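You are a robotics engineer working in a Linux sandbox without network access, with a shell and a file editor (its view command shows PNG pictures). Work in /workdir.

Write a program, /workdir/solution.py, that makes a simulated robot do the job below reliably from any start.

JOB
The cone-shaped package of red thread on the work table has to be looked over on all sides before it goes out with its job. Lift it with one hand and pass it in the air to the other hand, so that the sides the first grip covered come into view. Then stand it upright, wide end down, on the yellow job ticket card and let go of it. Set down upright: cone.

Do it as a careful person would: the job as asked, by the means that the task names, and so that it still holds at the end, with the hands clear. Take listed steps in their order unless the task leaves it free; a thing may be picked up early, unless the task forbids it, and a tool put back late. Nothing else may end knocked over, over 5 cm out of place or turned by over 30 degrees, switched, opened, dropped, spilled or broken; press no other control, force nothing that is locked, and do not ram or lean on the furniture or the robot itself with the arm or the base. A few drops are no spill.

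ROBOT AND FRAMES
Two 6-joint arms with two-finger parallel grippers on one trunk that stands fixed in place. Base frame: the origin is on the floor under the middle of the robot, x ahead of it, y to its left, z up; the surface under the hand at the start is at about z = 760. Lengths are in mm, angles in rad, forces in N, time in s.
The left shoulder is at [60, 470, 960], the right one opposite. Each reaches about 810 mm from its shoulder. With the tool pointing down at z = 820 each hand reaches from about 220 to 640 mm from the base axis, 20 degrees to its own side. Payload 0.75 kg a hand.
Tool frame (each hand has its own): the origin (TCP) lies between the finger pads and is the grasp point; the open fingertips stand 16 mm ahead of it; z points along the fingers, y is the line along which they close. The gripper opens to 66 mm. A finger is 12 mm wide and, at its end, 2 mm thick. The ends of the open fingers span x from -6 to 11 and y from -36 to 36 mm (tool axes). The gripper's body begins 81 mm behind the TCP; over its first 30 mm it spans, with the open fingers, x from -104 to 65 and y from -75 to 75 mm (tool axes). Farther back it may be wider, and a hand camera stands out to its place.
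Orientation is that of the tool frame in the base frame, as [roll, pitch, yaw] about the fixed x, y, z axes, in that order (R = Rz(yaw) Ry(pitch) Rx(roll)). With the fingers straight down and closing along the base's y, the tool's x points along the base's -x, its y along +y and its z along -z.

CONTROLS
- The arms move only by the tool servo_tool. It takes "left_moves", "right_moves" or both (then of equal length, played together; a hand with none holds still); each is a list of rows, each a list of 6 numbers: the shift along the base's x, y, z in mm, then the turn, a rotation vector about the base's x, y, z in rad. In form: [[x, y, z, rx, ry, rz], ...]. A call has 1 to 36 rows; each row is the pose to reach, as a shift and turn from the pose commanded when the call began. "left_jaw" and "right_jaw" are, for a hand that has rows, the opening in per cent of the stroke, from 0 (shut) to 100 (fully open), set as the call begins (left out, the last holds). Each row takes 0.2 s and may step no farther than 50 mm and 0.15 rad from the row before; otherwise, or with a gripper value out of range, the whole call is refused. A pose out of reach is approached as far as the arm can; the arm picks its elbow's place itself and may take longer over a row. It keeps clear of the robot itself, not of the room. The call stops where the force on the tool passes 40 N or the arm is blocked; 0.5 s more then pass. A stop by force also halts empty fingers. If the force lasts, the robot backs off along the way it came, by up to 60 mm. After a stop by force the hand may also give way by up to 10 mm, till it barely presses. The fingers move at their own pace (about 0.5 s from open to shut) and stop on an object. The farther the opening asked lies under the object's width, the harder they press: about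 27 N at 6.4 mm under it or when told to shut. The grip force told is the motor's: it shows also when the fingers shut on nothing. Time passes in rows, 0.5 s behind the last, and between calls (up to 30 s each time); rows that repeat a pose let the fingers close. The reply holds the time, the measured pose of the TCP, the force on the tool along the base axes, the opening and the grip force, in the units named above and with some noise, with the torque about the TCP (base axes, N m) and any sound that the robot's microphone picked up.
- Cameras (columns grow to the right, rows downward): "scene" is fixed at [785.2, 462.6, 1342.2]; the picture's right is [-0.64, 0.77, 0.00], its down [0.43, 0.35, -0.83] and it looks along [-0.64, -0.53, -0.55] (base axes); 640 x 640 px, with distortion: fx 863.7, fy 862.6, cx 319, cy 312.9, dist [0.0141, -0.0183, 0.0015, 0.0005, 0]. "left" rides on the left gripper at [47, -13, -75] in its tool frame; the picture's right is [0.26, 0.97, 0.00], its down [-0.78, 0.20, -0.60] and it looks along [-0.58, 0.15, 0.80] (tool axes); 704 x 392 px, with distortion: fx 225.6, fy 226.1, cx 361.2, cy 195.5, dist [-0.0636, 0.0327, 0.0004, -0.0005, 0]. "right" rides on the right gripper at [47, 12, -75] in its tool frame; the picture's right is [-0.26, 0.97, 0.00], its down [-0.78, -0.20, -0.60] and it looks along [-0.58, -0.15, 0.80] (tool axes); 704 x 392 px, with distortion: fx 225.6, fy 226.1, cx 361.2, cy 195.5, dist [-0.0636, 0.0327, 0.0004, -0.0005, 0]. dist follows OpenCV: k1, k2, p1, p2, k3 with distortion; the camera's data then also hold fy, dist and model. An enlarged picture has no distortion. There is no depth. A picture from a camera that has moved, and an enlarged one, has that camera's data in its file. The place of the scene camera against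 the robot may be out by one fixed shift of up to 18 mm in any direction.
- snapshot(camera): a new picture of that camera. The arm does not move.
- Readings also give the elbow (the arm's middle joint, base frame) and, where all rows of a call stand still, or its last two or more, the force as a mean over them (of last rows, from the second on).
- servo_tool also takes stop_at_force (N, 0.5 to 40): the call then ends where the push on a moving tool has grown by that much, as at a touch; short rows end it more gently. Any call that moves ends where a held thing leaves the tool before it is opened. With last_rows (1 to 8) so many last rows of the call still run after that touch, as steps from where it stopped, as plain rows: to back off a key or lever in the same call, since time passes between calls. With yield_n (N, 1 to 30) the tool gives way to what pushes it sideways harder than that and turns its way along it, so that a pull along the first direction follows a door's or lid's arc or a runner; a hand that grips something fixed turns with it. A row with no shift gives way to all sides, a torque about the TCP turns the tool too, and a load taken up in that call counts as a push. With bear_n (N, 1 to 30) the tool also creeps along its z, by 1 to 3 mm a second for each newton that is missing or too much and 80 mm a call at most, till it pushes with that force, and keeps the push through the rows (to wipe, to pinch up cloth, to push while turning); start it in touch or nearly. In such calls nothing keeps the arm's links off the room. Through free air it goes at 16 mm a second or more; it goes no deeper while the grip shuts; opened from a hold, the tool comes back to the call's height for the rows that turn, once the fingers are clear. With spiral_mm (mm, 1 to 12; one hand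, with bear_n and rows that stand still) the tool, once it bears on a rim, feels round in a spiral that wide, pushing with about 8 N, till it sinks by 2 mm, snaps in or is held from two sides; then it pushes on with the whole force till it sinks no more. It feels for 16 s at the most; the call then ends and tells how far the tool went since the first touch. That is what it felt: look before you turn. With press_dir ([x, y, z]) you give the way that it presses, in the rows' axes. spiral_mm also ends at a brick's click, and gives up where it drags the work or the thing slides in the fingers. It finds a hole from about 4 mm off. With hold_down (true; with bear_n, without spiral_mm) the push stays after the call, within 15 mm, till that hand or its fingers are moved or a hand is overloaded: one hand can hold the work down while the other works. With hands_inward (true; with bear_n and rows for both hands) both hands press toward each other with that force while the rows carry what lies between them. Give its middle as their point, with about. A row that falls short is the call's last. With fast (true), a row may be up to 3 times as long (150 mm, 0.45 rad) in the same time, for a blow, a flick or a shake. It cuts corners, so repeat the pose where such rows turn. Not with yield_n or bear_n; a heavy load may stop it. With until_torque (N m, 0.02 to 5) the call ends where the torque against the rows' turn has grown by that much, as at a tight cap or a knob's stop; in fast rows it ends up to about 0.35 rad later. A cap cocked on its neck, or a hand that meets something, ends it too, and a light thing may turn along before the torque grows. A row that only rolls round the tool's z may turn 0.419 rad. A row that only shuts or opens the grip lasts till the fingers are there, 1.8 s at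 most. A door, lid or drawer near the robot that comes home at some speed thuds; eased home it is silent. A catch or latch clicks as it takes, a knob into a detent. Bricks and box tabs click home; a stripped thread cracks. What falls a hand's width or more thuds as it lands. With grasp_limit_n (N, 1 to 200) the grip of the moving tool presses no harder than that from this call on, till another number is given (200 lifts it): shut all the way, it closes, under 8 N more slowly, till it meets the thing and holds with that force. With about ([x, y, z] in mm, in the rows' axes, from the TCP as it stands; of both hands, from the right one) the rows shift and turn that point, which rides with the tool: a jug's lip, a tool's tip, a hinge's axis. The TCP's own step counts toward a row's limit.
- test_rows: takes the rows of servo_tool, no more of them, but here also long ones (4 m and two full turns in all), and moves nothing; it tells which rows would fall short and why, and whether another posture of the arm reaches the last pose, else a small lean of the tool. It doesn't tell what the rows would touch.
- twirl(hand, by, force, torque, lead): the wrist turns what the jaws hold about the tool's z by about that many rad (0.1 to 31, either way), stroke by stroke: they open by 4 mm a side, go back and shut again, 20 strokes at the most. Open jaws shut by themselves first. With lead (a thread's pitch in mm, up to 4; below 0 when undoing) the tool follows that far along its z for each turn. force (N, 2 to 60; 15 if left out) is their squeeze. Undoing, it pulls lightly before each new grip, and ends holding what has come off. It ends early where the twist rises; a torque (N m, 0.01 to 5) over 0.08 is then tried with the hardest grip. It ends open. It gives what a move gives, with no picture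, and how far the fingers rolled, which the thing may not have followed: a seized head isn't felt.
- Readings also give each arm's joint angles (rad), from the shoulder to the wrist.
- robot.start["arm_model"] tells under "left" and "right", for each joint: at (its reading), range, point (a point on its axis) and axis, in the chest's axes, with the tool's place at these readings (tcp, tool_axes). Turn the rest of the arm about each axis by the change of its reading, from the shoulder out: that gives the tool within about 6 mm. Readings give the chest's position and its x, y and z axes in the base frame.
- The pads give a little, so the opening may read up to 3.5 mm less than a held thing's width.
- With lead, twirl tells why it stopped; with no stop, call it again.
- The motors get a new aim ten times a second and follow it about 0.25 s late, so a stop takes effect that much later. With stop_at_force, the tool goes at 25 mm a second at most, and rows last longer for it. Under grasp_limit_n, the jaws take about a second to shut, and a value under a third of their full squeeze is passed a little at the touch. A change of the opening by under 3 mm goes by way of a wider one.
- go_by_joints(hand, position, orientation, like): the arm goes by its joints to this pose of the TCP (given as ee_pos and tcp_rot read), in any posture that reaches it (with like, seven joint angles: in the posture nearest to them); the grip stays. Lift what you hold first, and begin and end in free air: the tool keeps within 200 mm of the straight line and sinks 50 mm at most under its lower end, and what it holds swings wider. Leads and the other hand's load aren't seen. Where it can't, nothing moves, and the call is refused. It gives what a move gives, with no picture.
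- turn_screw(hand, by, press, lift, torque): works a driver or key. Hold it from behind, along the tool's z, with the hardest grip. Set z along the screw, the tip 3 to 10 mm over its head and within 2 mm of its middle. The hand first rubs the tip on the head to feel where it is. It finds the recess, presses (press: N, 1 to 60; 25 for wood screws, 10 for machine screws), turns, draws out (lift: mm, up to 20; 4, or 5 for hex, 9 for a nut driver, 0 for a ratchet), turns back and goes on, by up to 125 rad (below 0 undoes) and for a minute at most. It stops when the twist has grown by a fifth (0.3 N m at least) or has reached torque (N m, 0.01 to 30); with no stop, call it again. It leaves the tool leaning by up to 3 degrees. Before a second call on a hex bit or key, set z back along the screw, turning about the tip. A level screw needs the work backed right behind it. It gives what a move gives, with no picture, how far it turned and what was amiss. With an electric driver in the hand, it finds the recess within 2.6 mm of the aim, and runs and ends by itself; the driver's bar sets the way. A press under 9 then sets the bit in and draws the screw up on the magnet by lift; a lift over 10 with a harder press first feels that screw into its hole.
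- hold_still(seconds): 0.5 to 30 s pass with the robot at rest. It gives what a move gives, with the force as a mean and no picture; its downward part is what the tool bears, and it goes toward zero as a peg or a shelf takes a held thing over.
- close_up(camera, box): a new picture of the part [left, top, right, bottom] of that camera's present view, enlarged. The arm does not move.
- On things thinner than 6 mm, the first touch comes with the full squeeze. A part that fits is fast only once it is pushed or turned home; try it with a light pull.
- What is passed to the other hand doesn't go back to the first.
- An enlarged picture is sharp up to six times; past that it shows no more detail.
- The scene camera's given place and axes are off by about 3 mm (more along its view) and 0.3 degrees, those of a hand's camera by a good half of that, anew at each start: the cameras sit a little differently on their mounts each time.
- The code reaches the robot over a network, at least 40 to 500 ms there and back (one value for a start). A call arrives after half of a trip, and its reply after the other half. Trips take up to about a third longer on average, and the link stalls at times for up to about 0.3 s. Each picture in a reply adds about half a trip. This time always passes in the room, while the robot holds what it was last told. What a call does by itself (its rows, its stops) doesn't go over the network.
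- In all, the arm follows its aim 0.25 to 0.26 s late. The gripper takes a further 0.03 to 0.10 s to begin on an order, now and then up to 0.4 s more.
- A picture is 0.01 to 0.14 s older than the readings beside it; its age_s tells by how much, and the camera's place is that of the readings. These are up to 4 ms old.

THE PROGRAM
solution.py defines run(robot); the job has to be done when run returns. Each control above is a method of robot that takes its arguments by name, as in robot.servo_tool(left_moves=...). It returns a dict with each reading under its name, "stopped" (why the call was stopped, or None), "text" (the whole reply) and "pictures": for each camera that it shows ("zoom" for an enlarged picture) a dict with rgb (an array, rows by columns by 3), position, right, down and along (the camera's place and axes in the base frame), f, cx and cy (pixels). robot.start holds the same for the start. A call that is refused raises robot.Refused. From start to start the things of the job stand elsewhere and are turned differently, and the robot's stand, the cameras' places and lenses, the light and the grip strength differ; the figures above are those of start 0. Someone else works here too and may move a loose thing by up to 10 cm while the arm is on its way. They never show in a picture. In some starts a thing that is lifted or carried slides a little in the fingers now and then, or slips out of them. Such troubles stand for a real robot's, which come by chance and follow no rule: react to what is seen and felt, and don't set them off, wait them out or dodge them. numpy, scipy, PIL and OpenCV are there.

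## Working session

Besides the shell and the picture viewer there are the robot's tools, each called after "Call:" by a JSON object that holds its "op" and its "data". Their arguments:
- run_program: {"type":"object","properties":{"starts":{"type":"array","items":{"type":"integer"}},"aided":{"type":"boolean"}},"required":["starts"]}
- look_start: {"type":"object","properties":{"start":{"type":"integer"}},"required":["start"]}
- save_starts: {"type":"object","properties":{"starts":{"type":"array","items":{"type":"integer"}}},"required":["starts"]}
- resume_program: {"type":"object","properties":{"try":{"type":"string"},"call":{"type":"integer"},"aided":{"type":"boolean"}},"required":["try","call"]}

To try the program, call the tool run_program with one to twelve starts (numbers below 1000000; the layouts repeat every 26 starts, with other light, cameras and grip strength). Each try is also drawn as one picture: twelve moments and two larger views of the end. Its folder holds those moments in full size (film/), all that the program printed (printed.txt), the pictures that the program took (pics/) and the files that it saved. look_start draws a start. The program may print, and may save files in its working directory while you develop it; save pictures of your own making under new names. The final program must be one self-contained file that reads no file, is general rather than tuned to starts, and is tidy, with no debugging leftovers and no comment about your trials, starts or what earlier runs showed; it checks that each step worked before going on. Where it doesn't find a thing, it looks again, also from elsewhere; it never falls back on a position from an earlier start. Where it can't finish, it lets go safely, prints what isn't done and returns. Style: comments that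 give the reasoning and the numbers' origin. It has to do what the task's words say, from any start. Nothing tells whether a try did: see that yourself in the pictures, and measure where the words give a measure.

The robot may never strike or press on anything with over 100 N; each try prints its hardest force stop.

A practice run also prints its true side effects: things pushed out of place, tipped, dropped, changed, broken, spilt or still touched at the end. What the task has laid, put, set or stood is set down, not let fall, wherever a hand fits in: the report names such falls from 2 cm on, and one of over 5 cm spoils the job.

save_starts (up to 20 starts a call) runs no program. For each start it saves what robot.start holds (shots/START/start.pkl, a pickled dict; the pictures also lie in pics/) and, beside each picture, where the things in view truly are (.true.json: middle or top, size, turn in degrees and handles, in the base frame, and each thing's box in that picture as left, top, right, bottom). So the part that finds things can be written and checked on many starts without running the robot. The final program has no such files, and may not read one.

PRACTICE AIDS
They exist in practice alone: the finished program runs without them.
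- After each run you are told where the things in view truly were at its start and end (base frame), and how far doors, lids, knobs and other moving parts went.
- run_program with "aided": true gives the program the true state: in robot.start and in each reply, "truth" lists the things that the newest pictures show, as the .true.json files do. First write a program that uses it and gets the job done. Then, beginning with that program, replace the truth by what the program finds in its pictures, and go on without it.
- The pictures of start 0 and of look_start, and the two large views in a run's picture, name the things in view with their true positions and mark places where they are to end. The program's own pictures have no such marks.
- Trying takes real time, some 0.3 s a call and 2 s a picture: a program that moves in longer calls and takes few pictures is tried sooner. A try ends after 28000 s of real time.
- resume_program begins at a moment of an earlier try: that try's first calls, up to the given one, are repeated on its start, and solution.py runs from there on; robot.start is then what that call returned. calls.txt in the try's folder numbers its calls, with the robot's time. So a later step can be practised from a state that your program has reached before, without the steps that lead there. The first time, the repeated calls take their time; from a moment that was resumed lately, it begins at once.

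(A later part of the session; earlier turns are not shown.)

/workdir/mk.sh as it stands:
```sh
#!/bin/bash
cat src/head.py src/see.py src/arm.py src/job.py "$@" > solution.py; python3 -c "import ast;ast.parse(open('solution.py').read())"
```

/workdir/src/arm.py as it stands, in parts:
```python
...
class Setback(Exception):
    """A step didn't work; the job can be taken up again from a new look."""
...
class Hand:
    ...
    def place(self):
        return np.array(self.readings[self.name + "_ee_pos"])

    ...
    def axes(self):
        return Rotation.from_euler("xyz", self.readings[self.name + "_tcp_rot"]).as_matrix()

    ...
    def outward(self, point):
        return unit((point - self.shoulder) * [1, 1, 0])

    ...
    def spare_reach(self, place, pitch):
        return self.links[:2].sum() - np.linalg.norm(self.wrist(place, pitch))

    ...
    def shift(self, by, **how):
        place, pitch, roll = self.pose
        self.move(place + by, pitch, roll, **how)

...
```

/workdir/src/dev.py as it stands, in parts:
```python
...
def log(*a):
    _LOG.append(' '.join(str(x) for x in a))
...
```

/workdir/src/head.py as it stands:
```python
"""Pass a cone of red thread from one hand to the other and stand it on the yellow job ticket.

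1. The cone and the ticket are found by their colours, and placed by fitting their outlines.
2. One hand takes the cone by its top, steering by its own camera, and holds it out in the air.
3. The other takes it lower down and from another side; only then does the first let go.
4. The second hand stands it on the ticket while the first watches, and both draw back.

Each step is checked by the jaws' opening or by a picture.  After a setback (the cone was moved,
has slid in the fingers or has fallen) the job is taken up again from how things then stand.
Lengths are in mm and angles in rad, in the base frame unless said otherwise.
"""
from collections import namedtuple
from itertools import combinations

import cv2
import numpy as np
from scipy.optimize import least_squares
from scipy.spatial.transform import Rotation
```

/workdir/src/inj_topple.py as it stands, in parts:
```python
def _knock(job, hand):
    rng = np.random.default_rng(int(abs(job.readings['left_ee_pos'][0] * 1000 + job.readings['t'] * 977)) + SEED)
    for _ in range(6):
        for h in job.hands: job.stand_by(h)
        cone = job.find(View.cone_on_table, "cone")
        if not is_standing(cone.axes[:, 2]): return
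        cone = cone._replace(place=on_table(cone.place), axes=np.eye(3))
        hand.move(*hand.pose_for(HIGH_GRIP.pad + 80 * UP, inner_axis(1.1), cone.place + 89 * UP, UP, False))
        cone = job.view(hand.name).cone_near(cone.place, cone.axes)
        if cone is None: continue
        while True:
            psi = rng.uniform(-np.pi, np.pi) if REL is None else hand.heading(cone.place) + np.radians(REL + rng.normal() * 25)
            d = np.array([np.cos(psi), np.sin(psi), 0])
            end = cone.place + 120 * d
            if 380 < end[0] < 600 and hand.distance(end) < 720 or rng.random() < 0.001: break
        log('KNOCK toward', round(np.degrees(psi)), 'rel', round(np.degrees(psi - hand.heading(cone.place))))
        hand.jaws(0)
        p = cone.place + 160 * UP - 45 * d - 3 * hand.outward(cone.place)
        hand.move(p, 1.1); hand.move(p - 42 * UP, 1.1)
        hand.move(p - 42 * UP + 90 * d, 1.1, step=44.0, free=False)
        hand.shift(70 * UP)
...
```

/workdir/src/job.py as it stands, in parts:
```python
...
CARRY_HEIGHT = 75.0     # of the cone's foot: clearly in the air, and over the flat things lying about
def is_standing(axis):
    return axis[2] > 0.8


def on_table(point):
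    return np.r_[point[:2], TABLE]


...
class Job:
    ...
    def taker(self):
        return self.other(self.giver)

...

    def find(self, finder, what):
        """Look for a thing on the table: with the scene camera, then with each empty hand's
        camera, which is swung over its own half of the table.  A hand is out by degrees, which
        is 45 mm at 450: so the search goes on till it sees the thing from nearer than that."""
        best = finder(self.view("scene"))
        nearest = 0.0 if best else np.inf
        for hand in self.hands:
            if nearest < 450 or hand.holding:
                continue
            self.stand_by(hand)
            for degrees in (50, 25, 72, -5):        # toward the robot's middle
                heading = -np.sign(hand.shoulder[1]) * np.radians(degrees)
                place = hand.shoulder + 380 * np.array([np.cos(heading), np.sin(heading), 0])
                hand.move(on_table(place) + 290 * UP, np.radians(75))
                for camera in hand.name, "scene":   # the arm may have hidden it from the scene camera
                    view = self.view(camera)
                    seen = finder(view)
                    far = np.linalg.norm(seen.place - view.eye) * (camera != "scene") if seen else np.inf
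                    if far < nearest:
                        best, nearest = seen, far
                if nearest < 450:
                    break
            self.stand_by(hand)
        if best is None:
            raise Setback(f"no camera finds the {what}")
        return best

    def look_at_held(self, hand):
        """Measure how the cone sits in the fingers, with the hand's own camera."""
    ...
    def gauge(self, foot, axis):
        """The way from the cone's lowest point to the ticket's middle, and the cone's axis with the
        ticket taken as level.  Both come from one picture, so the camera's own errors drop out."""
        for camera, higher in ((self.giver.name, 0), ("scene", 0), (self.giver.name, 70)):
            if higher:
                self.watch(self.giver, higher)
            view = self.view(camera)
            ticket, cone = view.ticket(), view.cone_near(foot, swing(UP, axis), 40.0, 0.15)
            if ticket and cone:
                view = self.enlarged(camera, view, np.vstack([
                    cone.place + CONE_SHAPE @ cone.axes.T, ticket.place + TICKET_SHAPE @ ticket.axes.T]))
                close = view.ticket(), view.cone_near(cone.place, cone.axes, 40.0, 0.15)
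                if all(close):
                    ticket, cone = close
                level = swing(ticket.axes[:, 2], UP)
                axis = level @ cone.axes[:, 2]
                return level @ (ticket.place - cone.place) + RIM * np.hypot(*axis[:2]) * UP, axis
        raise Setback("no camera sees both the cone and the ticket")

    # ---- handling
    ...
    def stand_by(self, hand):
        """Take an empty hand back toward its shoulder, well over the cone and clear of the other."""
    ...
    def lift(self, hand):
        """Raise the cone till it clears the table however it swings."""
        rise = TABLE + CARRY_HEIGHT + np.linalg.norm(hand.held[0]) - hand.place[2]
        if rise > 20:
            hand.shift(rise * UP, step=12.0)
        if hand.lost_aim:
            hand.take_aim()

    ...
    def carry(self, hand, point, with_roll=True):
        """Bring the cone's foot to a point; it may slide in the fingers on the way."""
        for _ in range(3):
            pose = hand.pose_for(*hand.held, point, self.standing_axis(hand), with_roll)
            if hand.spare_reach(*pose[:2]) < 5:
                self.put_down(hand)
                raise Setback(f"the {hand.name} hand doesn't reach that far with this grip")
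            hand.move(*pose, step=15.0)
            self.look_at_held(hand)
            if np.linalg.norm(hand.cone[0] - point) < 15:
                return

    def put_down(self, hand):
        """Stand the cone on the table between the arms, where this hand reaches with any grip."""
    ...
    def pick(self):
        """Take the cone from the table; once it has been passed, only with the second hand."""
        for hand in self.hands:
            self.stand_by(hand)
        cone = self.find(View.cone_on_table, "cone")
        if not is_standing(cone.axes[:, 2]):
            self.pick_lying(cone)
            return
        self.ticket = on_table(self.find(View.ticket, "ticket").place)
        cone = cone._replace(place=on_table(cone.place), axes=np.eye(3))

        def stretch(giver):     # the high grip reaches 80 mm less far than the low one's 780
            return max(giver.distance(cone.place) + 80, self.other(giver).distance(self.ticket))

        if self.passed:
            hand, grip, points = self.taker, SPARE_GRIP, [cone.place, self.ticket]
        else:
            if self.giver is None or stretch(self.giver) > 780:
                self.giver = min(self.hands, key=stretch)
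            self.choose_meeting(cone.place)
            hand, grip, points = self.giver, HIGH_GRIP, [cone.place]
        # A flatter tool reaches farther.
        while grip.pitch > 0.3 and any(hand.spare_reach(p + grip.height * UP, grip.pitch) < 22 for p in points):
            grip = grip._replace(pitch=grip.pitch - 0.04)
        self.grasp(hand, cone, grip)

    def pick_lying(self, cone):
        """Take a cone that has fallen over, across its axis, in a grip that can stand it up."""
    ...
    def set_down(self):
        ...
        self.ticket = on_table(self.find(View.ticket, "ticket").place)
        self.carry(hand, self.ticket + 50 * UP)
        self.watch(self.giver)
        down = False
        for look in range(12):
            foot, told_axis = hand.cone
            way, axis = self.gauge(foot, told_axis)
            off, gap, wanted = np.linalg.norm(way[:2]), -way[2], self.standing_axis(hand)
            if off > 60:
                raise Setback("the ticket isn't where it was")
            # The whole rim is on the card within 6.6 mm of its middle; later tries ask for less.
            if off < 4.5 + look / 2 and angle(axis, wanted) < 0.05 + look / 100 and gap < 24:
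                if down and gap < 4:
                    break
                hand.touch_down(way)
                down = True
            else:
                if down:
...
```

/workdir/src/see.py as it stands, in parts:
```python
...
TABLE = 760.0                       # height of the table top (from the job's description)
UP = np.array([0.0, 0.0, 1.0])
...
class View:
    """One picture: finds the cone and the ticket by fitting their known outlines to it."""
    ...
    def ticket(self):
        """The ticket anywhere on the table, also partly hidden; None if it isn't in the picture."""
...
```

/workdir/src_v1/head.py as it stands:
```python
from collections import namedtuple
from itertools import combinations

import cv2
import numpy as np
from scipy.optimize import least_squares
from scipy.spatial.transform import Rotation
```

View /workdir/runs/017_start9/film.png

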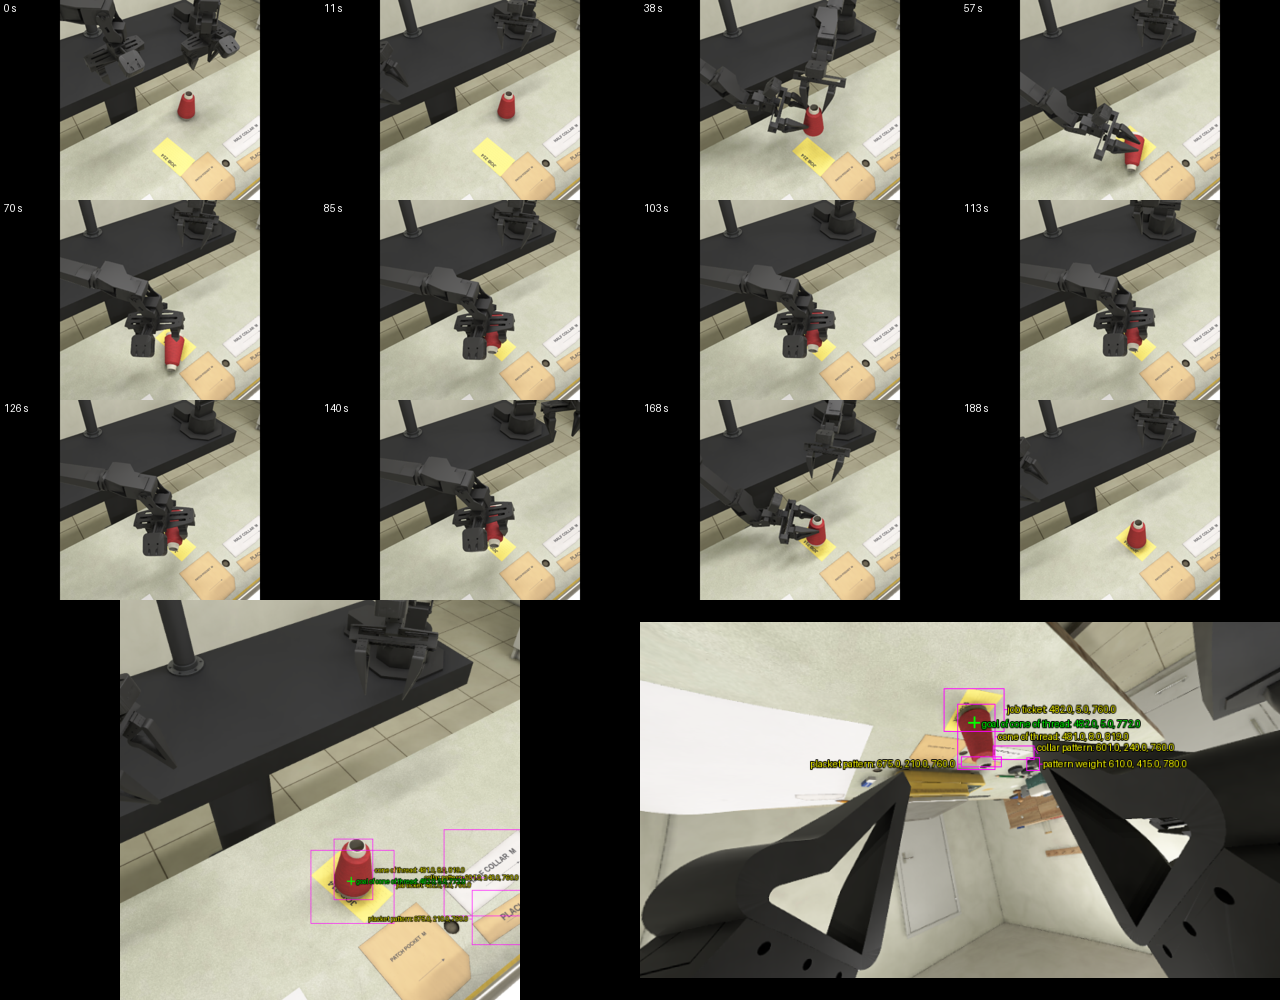

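```bash
cd /workdir; python3 - <<'EOF'
s = open('src/job.py').read()
def rep(a, b, n=1):
    global s
    assert s.count(a) == n, (a, s.count(a))
    s = s.replace(a, b)
rep('''        rise = TABLE + CARRY_HEIGHT + np.linalg.norm(hand.held[0]) - hand.place[2]
        if rise > 20:
            hand.shift(rise * UP, step=12.0)
''', '''        place, pitch, _ = hand.pose
        rise = (TABLE + CARRY_HEIGHT + np.linalg.norm(hand.held[0]) - place[2]) * UP
        if rise[2] > 20:
            # Keep the elbow bent: on a straight arm the joints' friction reads as a great force.
            inward = max(35 - hand.spare_reach(place + rise, pitch), 0.0)
            hand.shift(rise - inward * hand.outward(place), step=12.0)
''')
open('src/job.py', 'w').write(s)
EOF
sed -i 's/^SEED, REL = .*/SEED, REL = 5, None/' src/inj_topple.py; ./mk.sh src/dev.py src/inj_topple.py
```

```text
(no output)
```

Call:
{"op": "run_program", "data": {"starts": [3,23,5,13,18,22], "aided": true}}

```text
start 3: the program ran to its end; ended at 144 s after 119 calls; force stops 0; side effects: none; picture: runs/018_start3/film.png
truly, at the start (base frame, mm): cone of thread middle [391.0, 136.0, 818.0], turned 117.0 degrees; job ticket middle [454.0, -46.0, 760.0], turned 46.0 degrees; collar pattern middle [601.0, 340.0, 760.0], turned 91.0 degrees; placket pattern middle [675.0, 310.0, 760.0], turned 87.0 degrees; pattern weight middle [610.0, 515.0, 780.0], turned 170.0 degrees; patch pocket pattern middle [645.0, 115.0, 760.0], turned 94.0 degrees; pattern weight middle [695.0, 500.0, 780.0], turned 90.0 degrees; tare key middle [788.0, 320.0, 815.0], slid to -0.0 (shut 0.0, open 2.0); pattern weight middle [605.0, 600.0, 780.0], turned -150.0 degrees; pattern weight middle [690.0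, 580.0, 780.0], turned 130.0 degrees
truly, at the end (base frame, mm): cone of thread middle [454.0, -44.0, 819.0], turned 126.0 degrees; job ticket middle [454.0, -45.0, 760.0], turned 46.0 degrees; collar pattern middle [601.0, 340.0, 760.0], turned 91.0 degrees; patch pocket pattern middle [645.0, 115.0, 760.0], turned 94.0 degrees
truly, parts that move: tare key slides from 0 (shut) to 2 (open) mm: -0 at the start, -0 to -0 on the way, -0 at the end; scale power key slides from 0 (shut) to 2 (open) mm: -0 at the start, -0 to -0 on the way, -0 at the end
Done: the cone has changed hands in the air and stands on the ticket.

start 23: the program ran to its end; ended at 204 s after 127 calls; force stops 0; side effects: none; picture: runs/018_start23/film.png
truly, at the start (base frame, mm): cone of thread middle [412.0, 145.0, 818.0], turned -121.0 degrees; job ticket middle [450.0, 7.0, 760.0], turned 151.0 degrees; collar pattern middle [601.0, 240.0, 760.0], turned 91.0 degrees; patch pocket pattern middle [645.0, 15.0, 760.0], turned 94.0 degrees; pattern weight middle [610.0, 415.0, 780.0], turned 170.0 degrees; placket pattern middle [675.0, 210.0, 760.0], turned 87.0 degrees; pattern weight middle [695.0, 400.0, 780.0], turned 90.0 degrees
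truly, at the end (base frame, mm): cone of thread middle [444.0, 13.0, 819.0], turned 58.0 degrees; job ticket middle [446.0, 11.0, 760.0], turned 149.0 degrees; collar pattern middle [606.0, 213.0, 760.0], turned 84.0 degrees; pattern weight middle [610.0, 415.0, 780.0], turned 170.0 degrees; placket pattern middle [675.0, 210.0, 760.0], turned 87.0 degrees
truly, parts that move: tare key slides from 0 (shut) to 2 (open) mm: -0 at the start, -0 to -0 on the way, -0 at the end; scale power key slides from 0 (shut) to 2 (open) mm: -0 at the start, -0 to -0 on the way, -0 at the end
Setback: this grip leaves the other hand no room, so the cone is taken anew.
Done: the cone has changed hands in the air and stands on the ticket.

start 5: the program ran to its end; ended at 320 s after 186 calls; force stops 0; side effects: none; picture: runs/018_start5/film.png
truly, at the start (base frame, mm): cone of thread middle [390.0, 151.0, 818.0], turned 174.0 degrees; job ticket middle [505.0, -40.0, 760.0], turned -162.0 degrees; collar pattern middle [601.0, 290.0, 760.0], turned 91.0 degrees; patch pocket pattern middle [645.0, 65.0, 760.0], turned 94.0 degrees; placket pattern middle [675.0, 260.0, 760.0], turned 87.0 degrees; pattern weight middle [610.0, 465.0, 780.0], turned 170.0 degrees
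truly, at the end (base frame, mm): cone of thread middle [506.0, -37.0, 819.0], turned -46.0 degrees; job ticket middle [506.0, -39.0, 760.0], turned -162.0 degrees; collar pattern middle [601.0, 290.0, 760.0], turned 91.0 degrees; patch pocket pattern middle [645.0, 65.0, 760.0], turned 94.0 degrees; placket pattern middle [675.0, 260.0, 760.0], turned 87.0 degrees
truly, parts that move: scale power key slides from 0 (shut) to 2 (open) mm: -0 at the start, -0 to -0 on the way, -0 at the end; tare key slides from 0 (shut) to 2 (open) mm: -0 at the start, -0 to -0 on the way, -0 at the end
Setback: the cone has slipped out of the left hand.
Setback: this grip leaves the other hand no room, so the cone is taken anew.
Setback: the cone has slipped out of the left hand.
Setback: the cone has slipped out of the left hand.
Done: the cone has changed hands in the air and stands on the ticket.

start 13: the program ran to its end; ended at 174 s after 134 calls; force stops 0; side effects: none; picture: runs/018_start13/film.png
truly, at the start (base frame, mm): cone of thread middle [495.0, 160.0, 818.0], turned 112.0 degrees; job ticket middle [460.0, -116.0, 760.0], turned -117.0 degrees; collar pattern middle [601.0, 240.0, 760.0], turned 91.0 degrees; patch pocket pattern middle [645.0, 15.0, 760.0], turned 94.0 degrees
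truly, at the end (base frame, mm): cone of thread middle [461.0, -112.0, 819.0], turned -51.0 degrees; job ticket middle [461.0, -115.0, 760.0], turned -117.0 degrees; collar pattern middle [601.0, 240.0, 760.0], turned 91.0 degrees; pattern weight middle [610.0, 415.0, 780.0], turned 170.0 degrees; placket pattern middle [675.0, 210.0, 760.0], turned 87.0 degrees
truly, parts that move: tare key slides from 0 (shut) to 2 (open) mm: -0 at the start, -0 to -0 on the way, -0 at the end; scale power key slides from 0 (shut) to 2 (open) mm: -0 at the start, -0 to -0 on the way, -0 at the end
Setback: this grip leaves the other hand no room, so the cone is taken anew.
Done: the cone has changed hands in the air and stands on the ticket.

start 18: the program ran to its end; ended at 232 s after 154 calls; force stops 0; side effects: none; picture: runs/018_start18/film.png
truly, at the start (base frame, mm): cone of thread middle [419.0, 109.0, 818.0], turned -5.0 degrees; job ticket middle [513.0, -92.0, 760.0], turned -88.0 degrees; collar pattern middle [601.0, 290.0, 760.0], turned 91.0 degrees; patch pocket pattern middle [645.0, 65.0, 760.0], turned 94.0 degrees; placket pattern middle [675.0, 260.0, 760.0], turned 87.0 degrees; pattern weight middle [610.0, 465.0, 780.0], turned 170.0 degrees; tare key middle [788.0, 270.0, 815.0], slid to -0.0 (shut 0.0, open 2.0)
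truly, at the end (base frame, mm): cone of thread middle [511.0, -86.0, 819.0], turned -155.0 degrees; job ticket middle [514.0, -91.0, 760.0], turned -89.0 degrees; collar pattern middle [601.0, 290.0, 760.0], turned 91.0 degrees; patch pocket pattern middle [645.0, 65.0, 760.0], turned 94.0 degrees
truly, parts that move: tare key slides from 0 (shut) to 2 (open) mm: -0 at the start, -0 to -0 on the way, -0 at the end; scale power key slides from 0 (shut) to 2 (open) mm: -0 at the start, -0 to -0 on the way, -0 at the end
Setback: this grip leaves the other hand no room, so the cone is taken anew.
Setback: the cone has slipped out of the left hand.
Setback: the cone has slipped out of the left hand.
Done: the cone has changed hands in the air and stands on the ticket.

start 22: the program ran to its end; ended at 167 s after 116 calls; force stops 0; side effects: none; picture: runs/018_start22/film.png
truly, at the start (base frame, mm): cone of thread middle [430.0, 37.0, 818.0], turned -54.0 degrees; job ticket middle [567.0, -156.0, 760.0], turned -174.0 degrees; collar pattern middle [601.0, 190.0, 760.0], turned 91.0 degrees; placket pattern middle [675.0, 160.0, 760.0], turned 87.0 degrees; patch pocket pattern middle [645.0, -35.0, 760.0], turned 94.0 degrees
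truly, at the end (base frame, mm): cone of thread middle [569.0, -152.0, 819.0], turned 5.0 degrees; job ticket middle [569.0, -155.0, 760.0], turned -174.0 degrees; collar pattern middle [601.0, 190.0, 760.0], turned 91.0 degrees; pattern weight middle [610.0, 365.0, 780.0], turned 170.0 degrees
truly, parts that move: tare key slides from 0 (shut) to 2 (open) mm: -0 at the start, -0 to -0 on the way, -0 at the end; scale power key slides from 0 (shut) to 2 (open) mm: -0 at the start, -0 to -0 on the way, -0 at the end
Setback: the cone has slipped out of the right hand.
Setback: this grip leaves the other hand no room, so the cone is taken anew.
Done: the cone has changed hands in the air and stands on the ticket.
```

```bash
cd /workdir; grep -v "near None" runs/016_start20/log.txt | tail -22 | cut -c1-200
cat > src/inj_blind.py <<'EOF'

# dev: the scene camera shows nothing, and the ticket is once believed 85 mm from where it is
_view0 = Job.view
def _v(self, camera):
    v = _view0(self, camera)
    if camera == 'scene':
        v.red[:] = False; v.yellow[:] = False
    return v
Job.view = _v
_carry0 = Job.carry
def _ca(self, hand, point, *a, **k):
    if self.passed and not hasattr(self, 'fooled'):
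        self.fooled = True
        psi = self.readings['t'] * 100
        d = 85 * np.array([np.cos(psi), np.sin(psi), 0]); log('FOOLED', d)
        self.ticket = self.ticket + d; point = point + d
    _carry0(self, hand, point, *a, **k)
Job.carry = _ca
EOF
./mk.sh src/dev.py src/inj_blind.py
```

```text
PRINT Setback: the right hand's camera doesn't see the cone in its fingers.
PRINT Setback: the right hand's camera doesn't see the cone in its fingers.
PRINT Setback: the right hand's camera doesn't see the cone in its fingers.
PRINT Setback: the right hand's camera doesn't see the cone in its fingers.
PRINT Setback: the right hand's camera doesn't see the cone in its fingers.
PRINT Setback: the right hand's camera doesn't see the cone in its fingers.
PRINT Setback: the right hand's camera doesn't see the cone in its fingers.
PRINT Setback: the right hand's camera doesn't see the cone in its fingers.
PRINT Setback: the right hand's camera doesn't see the cone in its fingers.
PRINT Setback: the right hand's camera doesn't see the cone in its fingers.
 52      near [-9.6  4.8 -7.9] [11.3 -8.9 55.5] 0.8 0.56
       in hand: pad height 61.8 off [ 0.9 -7.6  4.7] pitch/side [ 10.9 -13.4]
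 54  55.3 r to [584.9 -19.3 876.5] d 34 err [-3.3  6.7  6.8] p/r [ 10. -13.] sag [-19   0   6   1] w 23.1 ([574.0, -39.0, 822.0], 7)
PRINT Setback: the right hand's camera doesn't see the cone in its fingers.
 56  59.4 r to [428.2 -36.4 861.5] d 156 err [14.3 -7.4 21.8] p/r [  8. -17.] sag [ 8 31  8 19] w 23.2 ([449.0, -71.0, 821.0], 5)
 57  61.6 r to [442.5 -43.8 859.3] d 24 err [ 3.3  6.  23.1] p/r [  5. -17.] sag [ 8 31  8 19] w 22.9 ([451.0, -68.0, 819.0], 2)
 59  64.8 r jaws 66 w 65.3 0.0 ([456.0, -62.0, 819.0], 0)
 60  67.0 r to [402.8 -85.6 913.9] d 72 err [ 5.9  7.3 31. ] p/r [  0. -16.] sag [  8  50  37 -13] w 65.3 ([456.0, -62.0, 819.0], 0)
 61  70.3 r to [ 290.  -206.3  980. ] d 178 err [40.3 40.6 14.6] p/r [32. -6.] sag [  8  50  37 -13] w 65.3 ([456.0, -62.0, 819.0], 0)
PRINT Setback: the right hand was stopped: a pose is out of reach.
 63  74.6 r to [ 290.  -206.3  980. ] d 52 err [ -8.5  -6.9 -33.3] p/r [55.  2.] sag [ 2 -2 -8  2] w 65.3 ([456.0, -62.0, 819.0], 0)
PRINT Not done: standing the cone on the ticket.
```

Call:
{"op": "run_program", "data": {"starts": [16,17,11,2,22,0], "aided": true}}

```text
start 16: the program ran to its end; ended at 184 s after 159 calls; force stops 0; side effects: none; picture: runs/019_start16/film.png
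truly, at the start (base frame, mm): cone of thread middle [467.0, -284.0, 818.0], turned -171.0 degrees; job ticket middle [342.0, -211.0, 760.0], turned -165.0 degrees; patch pocket pattern middle [502.0, -410.0, 760.0], turned 49.0 degrees; eraser middle [562.0, -654.0, 766.0], turned 125.0 degrees; steel weighing pan middle [706.0, -552.0, 864.0], turned 45.0 degrees; placket pattern middle [661.0, -293.0, 760.0], turned 42.0 degrees; collar pattern middle [630.0, -220.0, 760.0], turned 46.0 degrees; bench scale middle [738.0, -520.0, 812.0], turned 45.0 degrees
truly, at the end (base frame, mm): cone of thread middle [341.0, -214.0, 819.0], turned -161.0 degrees; job ticket middle [341.0, -212.0, 760.0], turned -166.0 degrees; patch pocket pattern middle [502.0, -410.0, 760.0], turned 49.0 degrees; collar pattern middle [630.0, -220.0, 760.0], turned 46.0 degrees
truly, parts that move: tare key slides from 0 (shut) to 2 (open) mm: -0 at the start, -0 to -0 on the way, -0 at the end; scale power key slides from 0 (shut) to 2 (open) mm: -0 at the start, -0 to -0 on the way, -0 at the end
Setback: the cone isn't where it was.
Setback: the ticket isn't where it was.
Done: the cone has changed hands in the air and stands on the ticket.

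start 17: the program ran to its end; ended at 519 s after 311 calls; force stops 0; side effects: none; picture: runs/019_start17/film.png
truly, at the start (base frame, mm): cone of thread middle [612.0, 246.0, 818.0], turned 162.0 degrees; job ticket middle [546.0, -184.0, 760.0], turned 118.0 degrees; pencil middle [720.0, 657.0, 845.0], turned 90.0 degrees
truly, at the end (base frame, mm): cone of thread middle [545.0, -181.0, 819.0], turned 113.0 degrees; job ticket middle [548.0, -182.0, 760.0], turned 118.0 degrees
truly, parts that move: tare key slides from 0 (shut) to 2 (open) mm: -0 at the start, -0 to -0 on the way, -0 at the end; scale power key slides from 0 (shut) to 2 (open) mm: -0 at the start, -0 to -0 on the way, -0 at the end
Setback: the cone isn't where it was.
Setback: the cone has slipped out of the left hand.
Setback: the cone has slipped out of the left hand.
Setback: no camera finds the ticket.
Setback: no camera finds the ticket.
Setback: no camera finds the ticket.
Setback: the ticket isn't where it was.
Done: the cone has changed hands in the air and stands on the ticket.

start 11: the program ran to its end; ended at 142 s after 118 calls; force stops 0; side effects: none; picture: runs/019_start11/film.png
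truly, at the start (base frame, mm): cone of thread middle [398.0, 73.0, 818.0], turned 107.0 degrees; job ticket middle [492.0, -287.0, 760.0], turned -93.0 degrees; patch pocket pattern middle [645.0, -85.0, 760.0], turned 94.0 degrees
truly, at the end (base frame, mm): cone of thread middle [492.0, -284.0, 819.0], turned 83.0 degrees; job ticket middle [494.0, -286.0, 760.0], turned -93.0 degrees; collar pattern middle [601.0, 140.0, 760.0], turned 91.0 degrees; pattern weight middle [610.0, 315.0, 780.0], turned 170.0 degrees; pattern weight middle [605.0, 400.0, 780.0], turned -150.0 degrees; patch pocket pattern middle [645.0, -85.0, 760.0], turned 94.0 degrees
truly, parts that move: tare key slides from 0 (shut) to 2 (open) mm: -0 at the start, -0 to -0 on the way, -0 at the end; scale power key slides from 0 (shut) to 2 (open) mm: -0 at the start, -0 to -0 on the way, -0 at the end
Setback: the ticket isn't where it was.
Done: the cone has changed hands in the air and stands on the ticket.

start 2: the program ran to its end; ended at 182 s after 126 calls; force stops 0; side effects: none; picture: runs/019_start2/film.png
truly, at the start (base frame, mm): cone of thread middle [534.0, 157.0, 818.0], turned -32.0 degrees; job ticket middle [501.0, -37.0, 760.0], turned -38.0 degrees; collar pattern middle [601.0, 290.0, 760.0], turned 91.0 degrees; placket pattern middle [675.0, 260.0, 760.0], turned 87.0 degrees
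truly, at the end (base frame, mm): cone of thread middle [502.0, -36.0, 819.0], turned -49.0 degrees; job ticket middle [502.0, -36.0, 760.0], turned -38.0 degrees; collar pattern middle [601.0, 290.0, 760.0], turned 91.0 degrees; patch pocket pattern middle [645.0, 65.0, 760.0], turned 94.0 degrees; placket pattern middle [675.0, 260.0, 760.0], turned 87.0 degrees
truly, parts that move: tare key slides from 0 (shut) to 2 (open) mm: -0 at the start, -0 to -0 on the way, -0 at the end; scale power key slides from 0 (shut) to 2 (open) mm: -0 at the start, -0 to -0 on the way, -0 at the end
Setback: no camera sees both the cone and the ticket.
Done: the cone has changed hands in the air and stands on the ticket.

start 22: the program ran to its end; ended at 463 s after 365 calls; force stops 0; side effects: none; picture: runs/019_start22/film.png
truly, at the start (base frame, mm): cone of thread middle [430.0, 37.0, 818.0], turned -54.0 degrees; job ticket middle [567.0, -156.0, 760.0], turned -174.0 degrees; collar pattern middle [601.0, 190.0, 760.0], turned 91.0 degrees; placket pattern middle [675.0, 160.0, 760.0], turned 87.0 degrees; patch pocket pattern middle [645.0, -35.0, 760.0], turned 94.0 degrees
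truly, at the end (base frame, mm): cone of thread middle [428.0, -54.0, 818.0], turned -44.0 degrees; job ticket middle [567.0, -156.0, 760.0], turned -174.0 degrees; collar pattern middle [601.0, 190.0, 760.0], turned 91.0 degrees; pattern weight middle [610.0, 365.0, 780.0], turned 170.0 degrees
truly, parts that move: tare key slides from 0 (shut) to 2 (open) mm: -0 at the start, -0 to -0 on the way, -0 at the end; scale power key slides from 0 (shut) to 2 (open) mm: -0 at the start, -0 to -0 on the way, -0 at the end
Setback: the cone isn't where it was.
Setback: the cone has slipped out of the left hand.
Setback: the cone has slipped out of the left hand.
Setback: no camera finds the ticket.
Setback: no camera finds the ticket.
Setback: no camera finds the ticket.
Setback: no camera finds the ticket.
Setback: no camera finds the ticket.
Setback: no camera finds the ticket.
Setback: no camera finds the ticket.
Setback: no camera finds the ticket.
Setback: no camera finds the ticket.
Not done: standing the cone on the ticket.

start 0: the program ran to its end; ended at 107 s after 84 calls; force stops 0; side effects: none; picture: runs/019_start0/film.png
truly, at the start (base frame, mm): cone of thread middle [456.0, 152.0, 818.0], turned -16.0 degrees; job ticket middle [408.0, 27.0, 760.0], turned -167.0 degrees; collar pattern middle [651.0, 290.0, 760.0], turned 91.0 degrees; pattern weight middle [660.0, 465.0, 780.0], turned 170.0 degrees; placket pattern middle [725.0, 260.0, 760.0], turned 87.0 degrees; patch pocket pattern middle [695.0, 65.0, 760.0], turned 94.0 degrees
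truly, at the end (base frame, mm): cone of thread middle [408.0, 32.0, 819.0], turned -21.0 degrees; job ticket middle [408.0, 28.0, 760.0], turned -167.0 degrees; collar pattern middle [651.0, 290.0, 760.0], turned 91.0 degrees
truly, parts that move: tare key slides from 0 (shut) to 2 (open) mm: -0 at the start, -0 to -0 on the way, -0 at the end
Setback: the ticket isn't where it was.
Done: the cone has changed hands in the air and stands on the ticket.
```

```bash
cd /workdir; python3 - <<'EOF'
s = open('src/job.py').read()
def rep(a, b, n=1):
    global s
    assert s.count(a) == n, (a, s.count(a))
    s = s.replace(a, b)
rep('''        self.look_at_held(hand)
        self.ticket = on_table(self.find(View.ticket, "ticket").place)
''', '''        self.look_at_held(hand)
''')
rep('''            if off > 60:
''', '''            if off > 60:        # so far that the watching hand has to move too
                self.ticket = on_table(foot + way)
''')
rep('''        raise Setback("no camera sees both the cone and the ticket")
''', '''        if self.taker.holding:      # with both hands empty, the whole table can be searched
            self.put_down(self.taker)
        raise Setback("no camera sees both the cone and the ticket")
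''')
rep('''            if nearest < 450 or hand.holding:
                continue
            self.stand_by(hand)
''', '''            if nearest < 450:
                break
''')
rep('''then with each empty hand's
        camera, which is swung over its own half of the table.  A hand is out by degrees, which
        is 45 mm at 450: so the search goes on till it sees the thing from nearer than that."""''', '''then with each hand's camera,
        which is swung over its own half of the table.  A hand is out by up to 6 degrees, or 45 mm
        at 450: so the search goes on till it has seen the thing from nearer than that."""''')
rep('''        cone = self.find(View.cone_on_table, "cone")
        if not is_standing(cone.axes[:, 2]):
            self.pick_lying(cone)
            return
        self.ticket = on_table(self.find(View.ticket, "ticket").place)
''', '''        self.ticket = on_table(self.find(View.ticket, "ticket").place)
        cone = self.find(View.cone_on_table, "cone")
        if not is_standing(cone.axes[:, 2]):
            self.pick_lying(cone)
            return
''')
open('src/job.py', 'w').write(s)
EOF
sed -n '/def pick(self)/,/def hand_over/p' src/job.py
```

```text
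    def pick(self):
        """Take the cone from the table; once it has been passed, only with the second hand."""
        for hand in self.hands:
            self.stand_by(hand)
        self.ticket = on_table(self.find(View.ticket, "ticket").place)
        cone = self.find(View.cone_on_table, "cone")
        if not is_standing(cone.axes[:, 2]):
            self.pick_lying(cone)
            return
        cone = cone._replace(place=on_table(cone.place), axes=np.eye(3))

        def stretch(giver):     # the high grip reaches 80 mm less far than the low one's 780
            return max(giver.distance(cone.place) + 80, self.other(giver).distance(self.ticket))

        if self.passed:
            hand, grip, points = self.taker, SPARE_GRIP, [cone.place, self.ticket]
        else:
            if self.giver is None or stretch(self.giver) > 780:
                self.giver = min(self.hands, key=stretch)
            self.choose_meeting(cone.place)
            hand, grip, points = self.giver, HIGH_GRIP, [cone.place]
        # A flatter tool reaches farther.
        while grip.pitch > 0.3 and any(hand.spare_reach(p + grip.height * UP, grip.pitch) < 22 for p in points):
            grip = grip._replace(pitch=grip.pitch - 0.04)
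        self.grasp(hand, cone, grip)

    def pick_lying(self, cone):
        """Take a cone that has fallen over, across its axis, in a grip that can stand it up."""
        axis = cone.axes[:, 2]
        point = np.r_[(cone.place + SPARE_GRIP.height * axis)[:2], TABLE + 25]
        cone = cone._replace(place=point - SPARE_GRIP.height * axis)
        if not self.passed and (self.giver is None or self.giver.distance(point) > 640):
            self.giver = min(self.hands, key=lambda hand: hand.distance(point))
        hand = self.taker if self.passed else self.giver

        def drawback(pitch):    # best is the low grip's pitch against the cone, with level jaws
            place, _, roll = hand.pose_across(SPARE_GRIP.pad, point, axis, pitch)
            axes = tool_axes(hand.heading(place), pitch, roll)
            if hand.spare_reach(place, pitch) < 20 or hand.joints(place, pitch, roll)[3] > MOST_BEND:
                return np.inf
            return abs(grip_pitch(axes.T @ axis) - LOW_GRIP.pitch) + 1.5 * abs(axes[2, 1])

        pitch = min(np.radians(np.arange(44, 104, 2)), key=drawback)
        if drawback(pitch) == np.inf:
            raise Setback(f"the cone lies out of the {hand.name} hand's reach")
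        self.grasp(hand, cone, SPARE_GRIP, pitch)
        if angle(self.standing_axis(hand), UP) > 0.3:
            hand.shift(15 * UP - 90 * hand.outward(hand.place), step=10.0)
            hand.touch_down(-10 * UP)
            hand.jaws(STROKE)
            raise Setback("the lying cone had to be drawn nearer for a better grip")

    def hand_over(self):
```

```bash
cd /workdir; python3 - <<'EOF'
s = open('src/job.py').read()
def rep(a, b, n=1):
    global s
    assert s.count(a) == n, (a, s.count(a))
    s = s.replace(a, b)
rep('def find(self, finder, what):', 'def find(self, finder):')
rep('''        if best is None:
            raise Setback(f"no camera finds the {what}")
''', '')
rep('''        self.ticket = on_table(self.find(View.ticket, "ticket").place)
        cone = self.find(View.cone_on_table, "cone")
''', '''        ticket, cone = self.find(View.ticket), self.find(View.cone_on_table)
        if ticket:      # a fallen cone may cover it; it is looked at again before it is used
            self.ticket = on_table(ticket.place)
        if cone is None or self.ticket is None:
            raise Setback("no camera finds the " + ("ticket" if cone else "cone"))
''')
open('src/job.py', 'w').write(s)
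EOF
sed -i 's/job.find(View.cone_on_table, "cone")/job.find(View.cone_on_table)/' src/inj_topple.py
./mk.sh src/dev.py src/inj_blind.py
```

```text
(no output)
```

Call:
{"op": "run_program", "data": {"starts": [17,2,22,19,7,4], "aided": true}}

```text
start 17: the program ran to its end; ended at 303 s after 173 calls; force stops 0; side effects: none; picture: runs/020_start17/film.png
truly, at the start (base frame, mm): cone of thread middle [612.0, 246.0, 818.0], turned 162.0 degrees; job ticket middle [546.0, -184.0, 760.0], turned 118.0 degrees; pencil middle [720.0, 657.0, 845.0], turned 90.0 degrees
truly, at the end (base frame, mm): cone of thread middle [545.0, -181.0, 819.0], turned 115.0 degrees; job ticket middle [546.0, -182.0, 760.0], turned 118.0 degrees
truly, parts that move: tare key slides from 0 (shut) to 2 (open) mm: -0 at the start, -0 to -0 on the way, -0 at the end; scale power key slides from 0 (shut) to 2 (open) mm: -0 at the start, -0 to -0 on the way, -0 at the end
Setback: the cone has slipped out of the left hand.
Setback: the ticket isn't where it was.
Done: the cone has changed hands in the air and stands on the ticket.

start 2: the program ran to its end; ended at 141 s after 96 calls; force stops 0; side effects: none; picture: runs/020_start2/film.png
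truly, at the start (base frame, mm): cone of thread middle [534.0, 157.0, 818.0], turned -32.0 degrees; job ticket middle [501.0, -37.0, 760.0], turned -38.0 degrees; collar pattern middle [601.0, 290.0, 760.0], turned 91.0 degrees; placket pattern middle [675.0, 260.0, 760.0], turned 87.0 degrees
truly, at the end (base frame, mm): cone of thread middle [499.0, -33.0, 819.0], turned -49.0 degrees; job ticket middle [501.0, -35.0, 760.0], turned -38.0 degrees; collar pattern middle [601.0, 290.0, 760.0], turned 91.0 degrees; patch pocket pattern middle [645.0, 65.0, 760.0], turned 94.0 degrees; placket pattern middle [675.0, 260.0, 760.0], turned 87.0 degrees
truly, parts that move: tare key slides from 0 (shut) to 2 (open) mm: -0 at the start, -0 to -0 on the way, -0 at the end; scale power key slides from 0 (shut) to 2 (open) mm: -0 at the start, -0 to -0 on the way, -0 at the end
Setback: the ticket isn't where it was.
Done: the cone has changed hands in the air and stands on the ticket.

start 22: the program ran to its end; ended at 175 s after 132 calls; force stops 0; side effects: none; picture: runs/020_start22/film.png
truly, at the start (base frame, mm): cone of thread middle [430.0, 37.0, 818.0], turned -54.0 degrees; job ticket middle [567.0, -156.0, 760.0], turned -174.0 degrees; collar pattern middle [601.0, 190.0, 760.0], turned 91.0 degrees; placket pattern middle [675.0, 160.0, 760.0], turned 87.0 degrees; patch pocket pattern middle [645.0, -35.0, 760.0], turned 94.0 degrees
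truly, at the end (base frame, mm): cone of thread middle [568.0, -153.0, 819.0], turned -59.0 degrees; job ticket middle [568.0, -156.0, 760.0], turned -174.0 degrees; collar pattern middle [601.0, 190.0, 760.0], turned 91.0 degrees; pattern weight middle [610.0, 365.0, 780.0], turned 170.0 degrees
truly, parts that move: tare key slides from 0 (shut) to 2 (open) mm: -0 at the start, -0 to -0 on the way, -0 at the end; scale power key slides from 0 (shut) to 2 (open) mm: -0 at the start, -0 to -0 on the way, -0 at the end
Setback: the cone isn't where it was.
Setback: the ticket isn't where it was.
Done: the cone has changed hands in the air and stands on the ticket.

start 19: the program ran to its end; ended at 108 s after 86 calls; force stops 0; side effects: none; picture: runs/020_start19/film.png
truly, at the start (base frame, mm): cone of thread middle [466.0, 127.0, 818.0], turned 22.0 degrees; job ticket middle [550.0, -173.0, 760.0], turned 107.0 degrees; patch pocket pattern middle [695.0, -35.0, 760.0], turned 94.0 degrees
truly, at the end (base frame, mm): cone of thread middle [550.0, -170.0, 819.0], turned -4.0 degrees; job ticket middle [551.0, -172.0, 760.0], turned 107.0 degrees; collar pattern middle [651.0, 190.0, 760.0], turned 91.0 degrees
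truly, parts that move: tare key slides from 0 (shut) to 2 (open) mm: -0 at the start, -0 to -0 on the way, -0 at the end
Setback: the ticket isn't where it was.
Done: the cone has changed hands in the air and stands on the ticket.

start 7: the program ran to its end; ended at 147 s after 106 calls; force stops 0; side effects: none; picture: runs/020_start7/film.png
truly, at the start (base frame, mm): cone of thread middle [586.0, 176.0, 818.0], turned 70.0 degrees; job ticket middle [508.0, -184.0, 760.0], turned 122.0 degrees; collar pattern middle [651.0, 190.0, 760.0], turned 91.0 degrees
truly, at the end (base frame, mm): cone of thread middle [509.0, -180.0, 819.0], turned 36.0 degrees; job ticket middle [510.0, -182.0, 760.0], turned 122.0 degrees; collar pattern middle [651.0, 190.0, 760.0], turned 91.0 degrees
truly, parts that move: tare key slides from 0 (shut) to 2 (open) mm: -0 at the start, -0 to -0 on the way, -0 at the end; scale power key slides from 0 (shut) to 2 (open) mm: -0 at the start, -0 to -0 on the way, -0 at the end
Setback: the ticket isn't where it was.
Done: the cone has changed hands in the air and stands on the ticket.

start 4: the program ran to its end; ended at 189 s after 145 calls; force stops 0; side effects: none; picture: runs/020_start4/film.png
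truly, at the start (base frame, mm): cone of thread middle [380.0, 152.0, 818.0], turned 162.0 degrees; job ticket middle [447.0, -87.0, 760.0], turned -56.0 degrees; collar pattern middle [601.0, 340.0, 760.0], turned 91.0 degrees; patch pocket pattern middle [645.0, 115.0, 760.0], turned 94.0 degrees; placket pattern middle [675.0, 310.0, 760.0], turned 87.0 degrees
truly, at the end (base frame, mm): cone of thread middle [448.0, -86.0, 819.0], turned 154.0 degrees; job ticket middle [450.0, -87.0, 760.0], turned -56.0 degrees; collar pattern middle [601.0, 340.0, 760.0], turned 91.0 degrees; patch pocket pattern middle [645.0, 115.0, 760.0], turned 94.0 degrees
Setback: no camera sees both the cone and the ticket.
Done: the cone has changed hands in the air and stands on the ticket.
```

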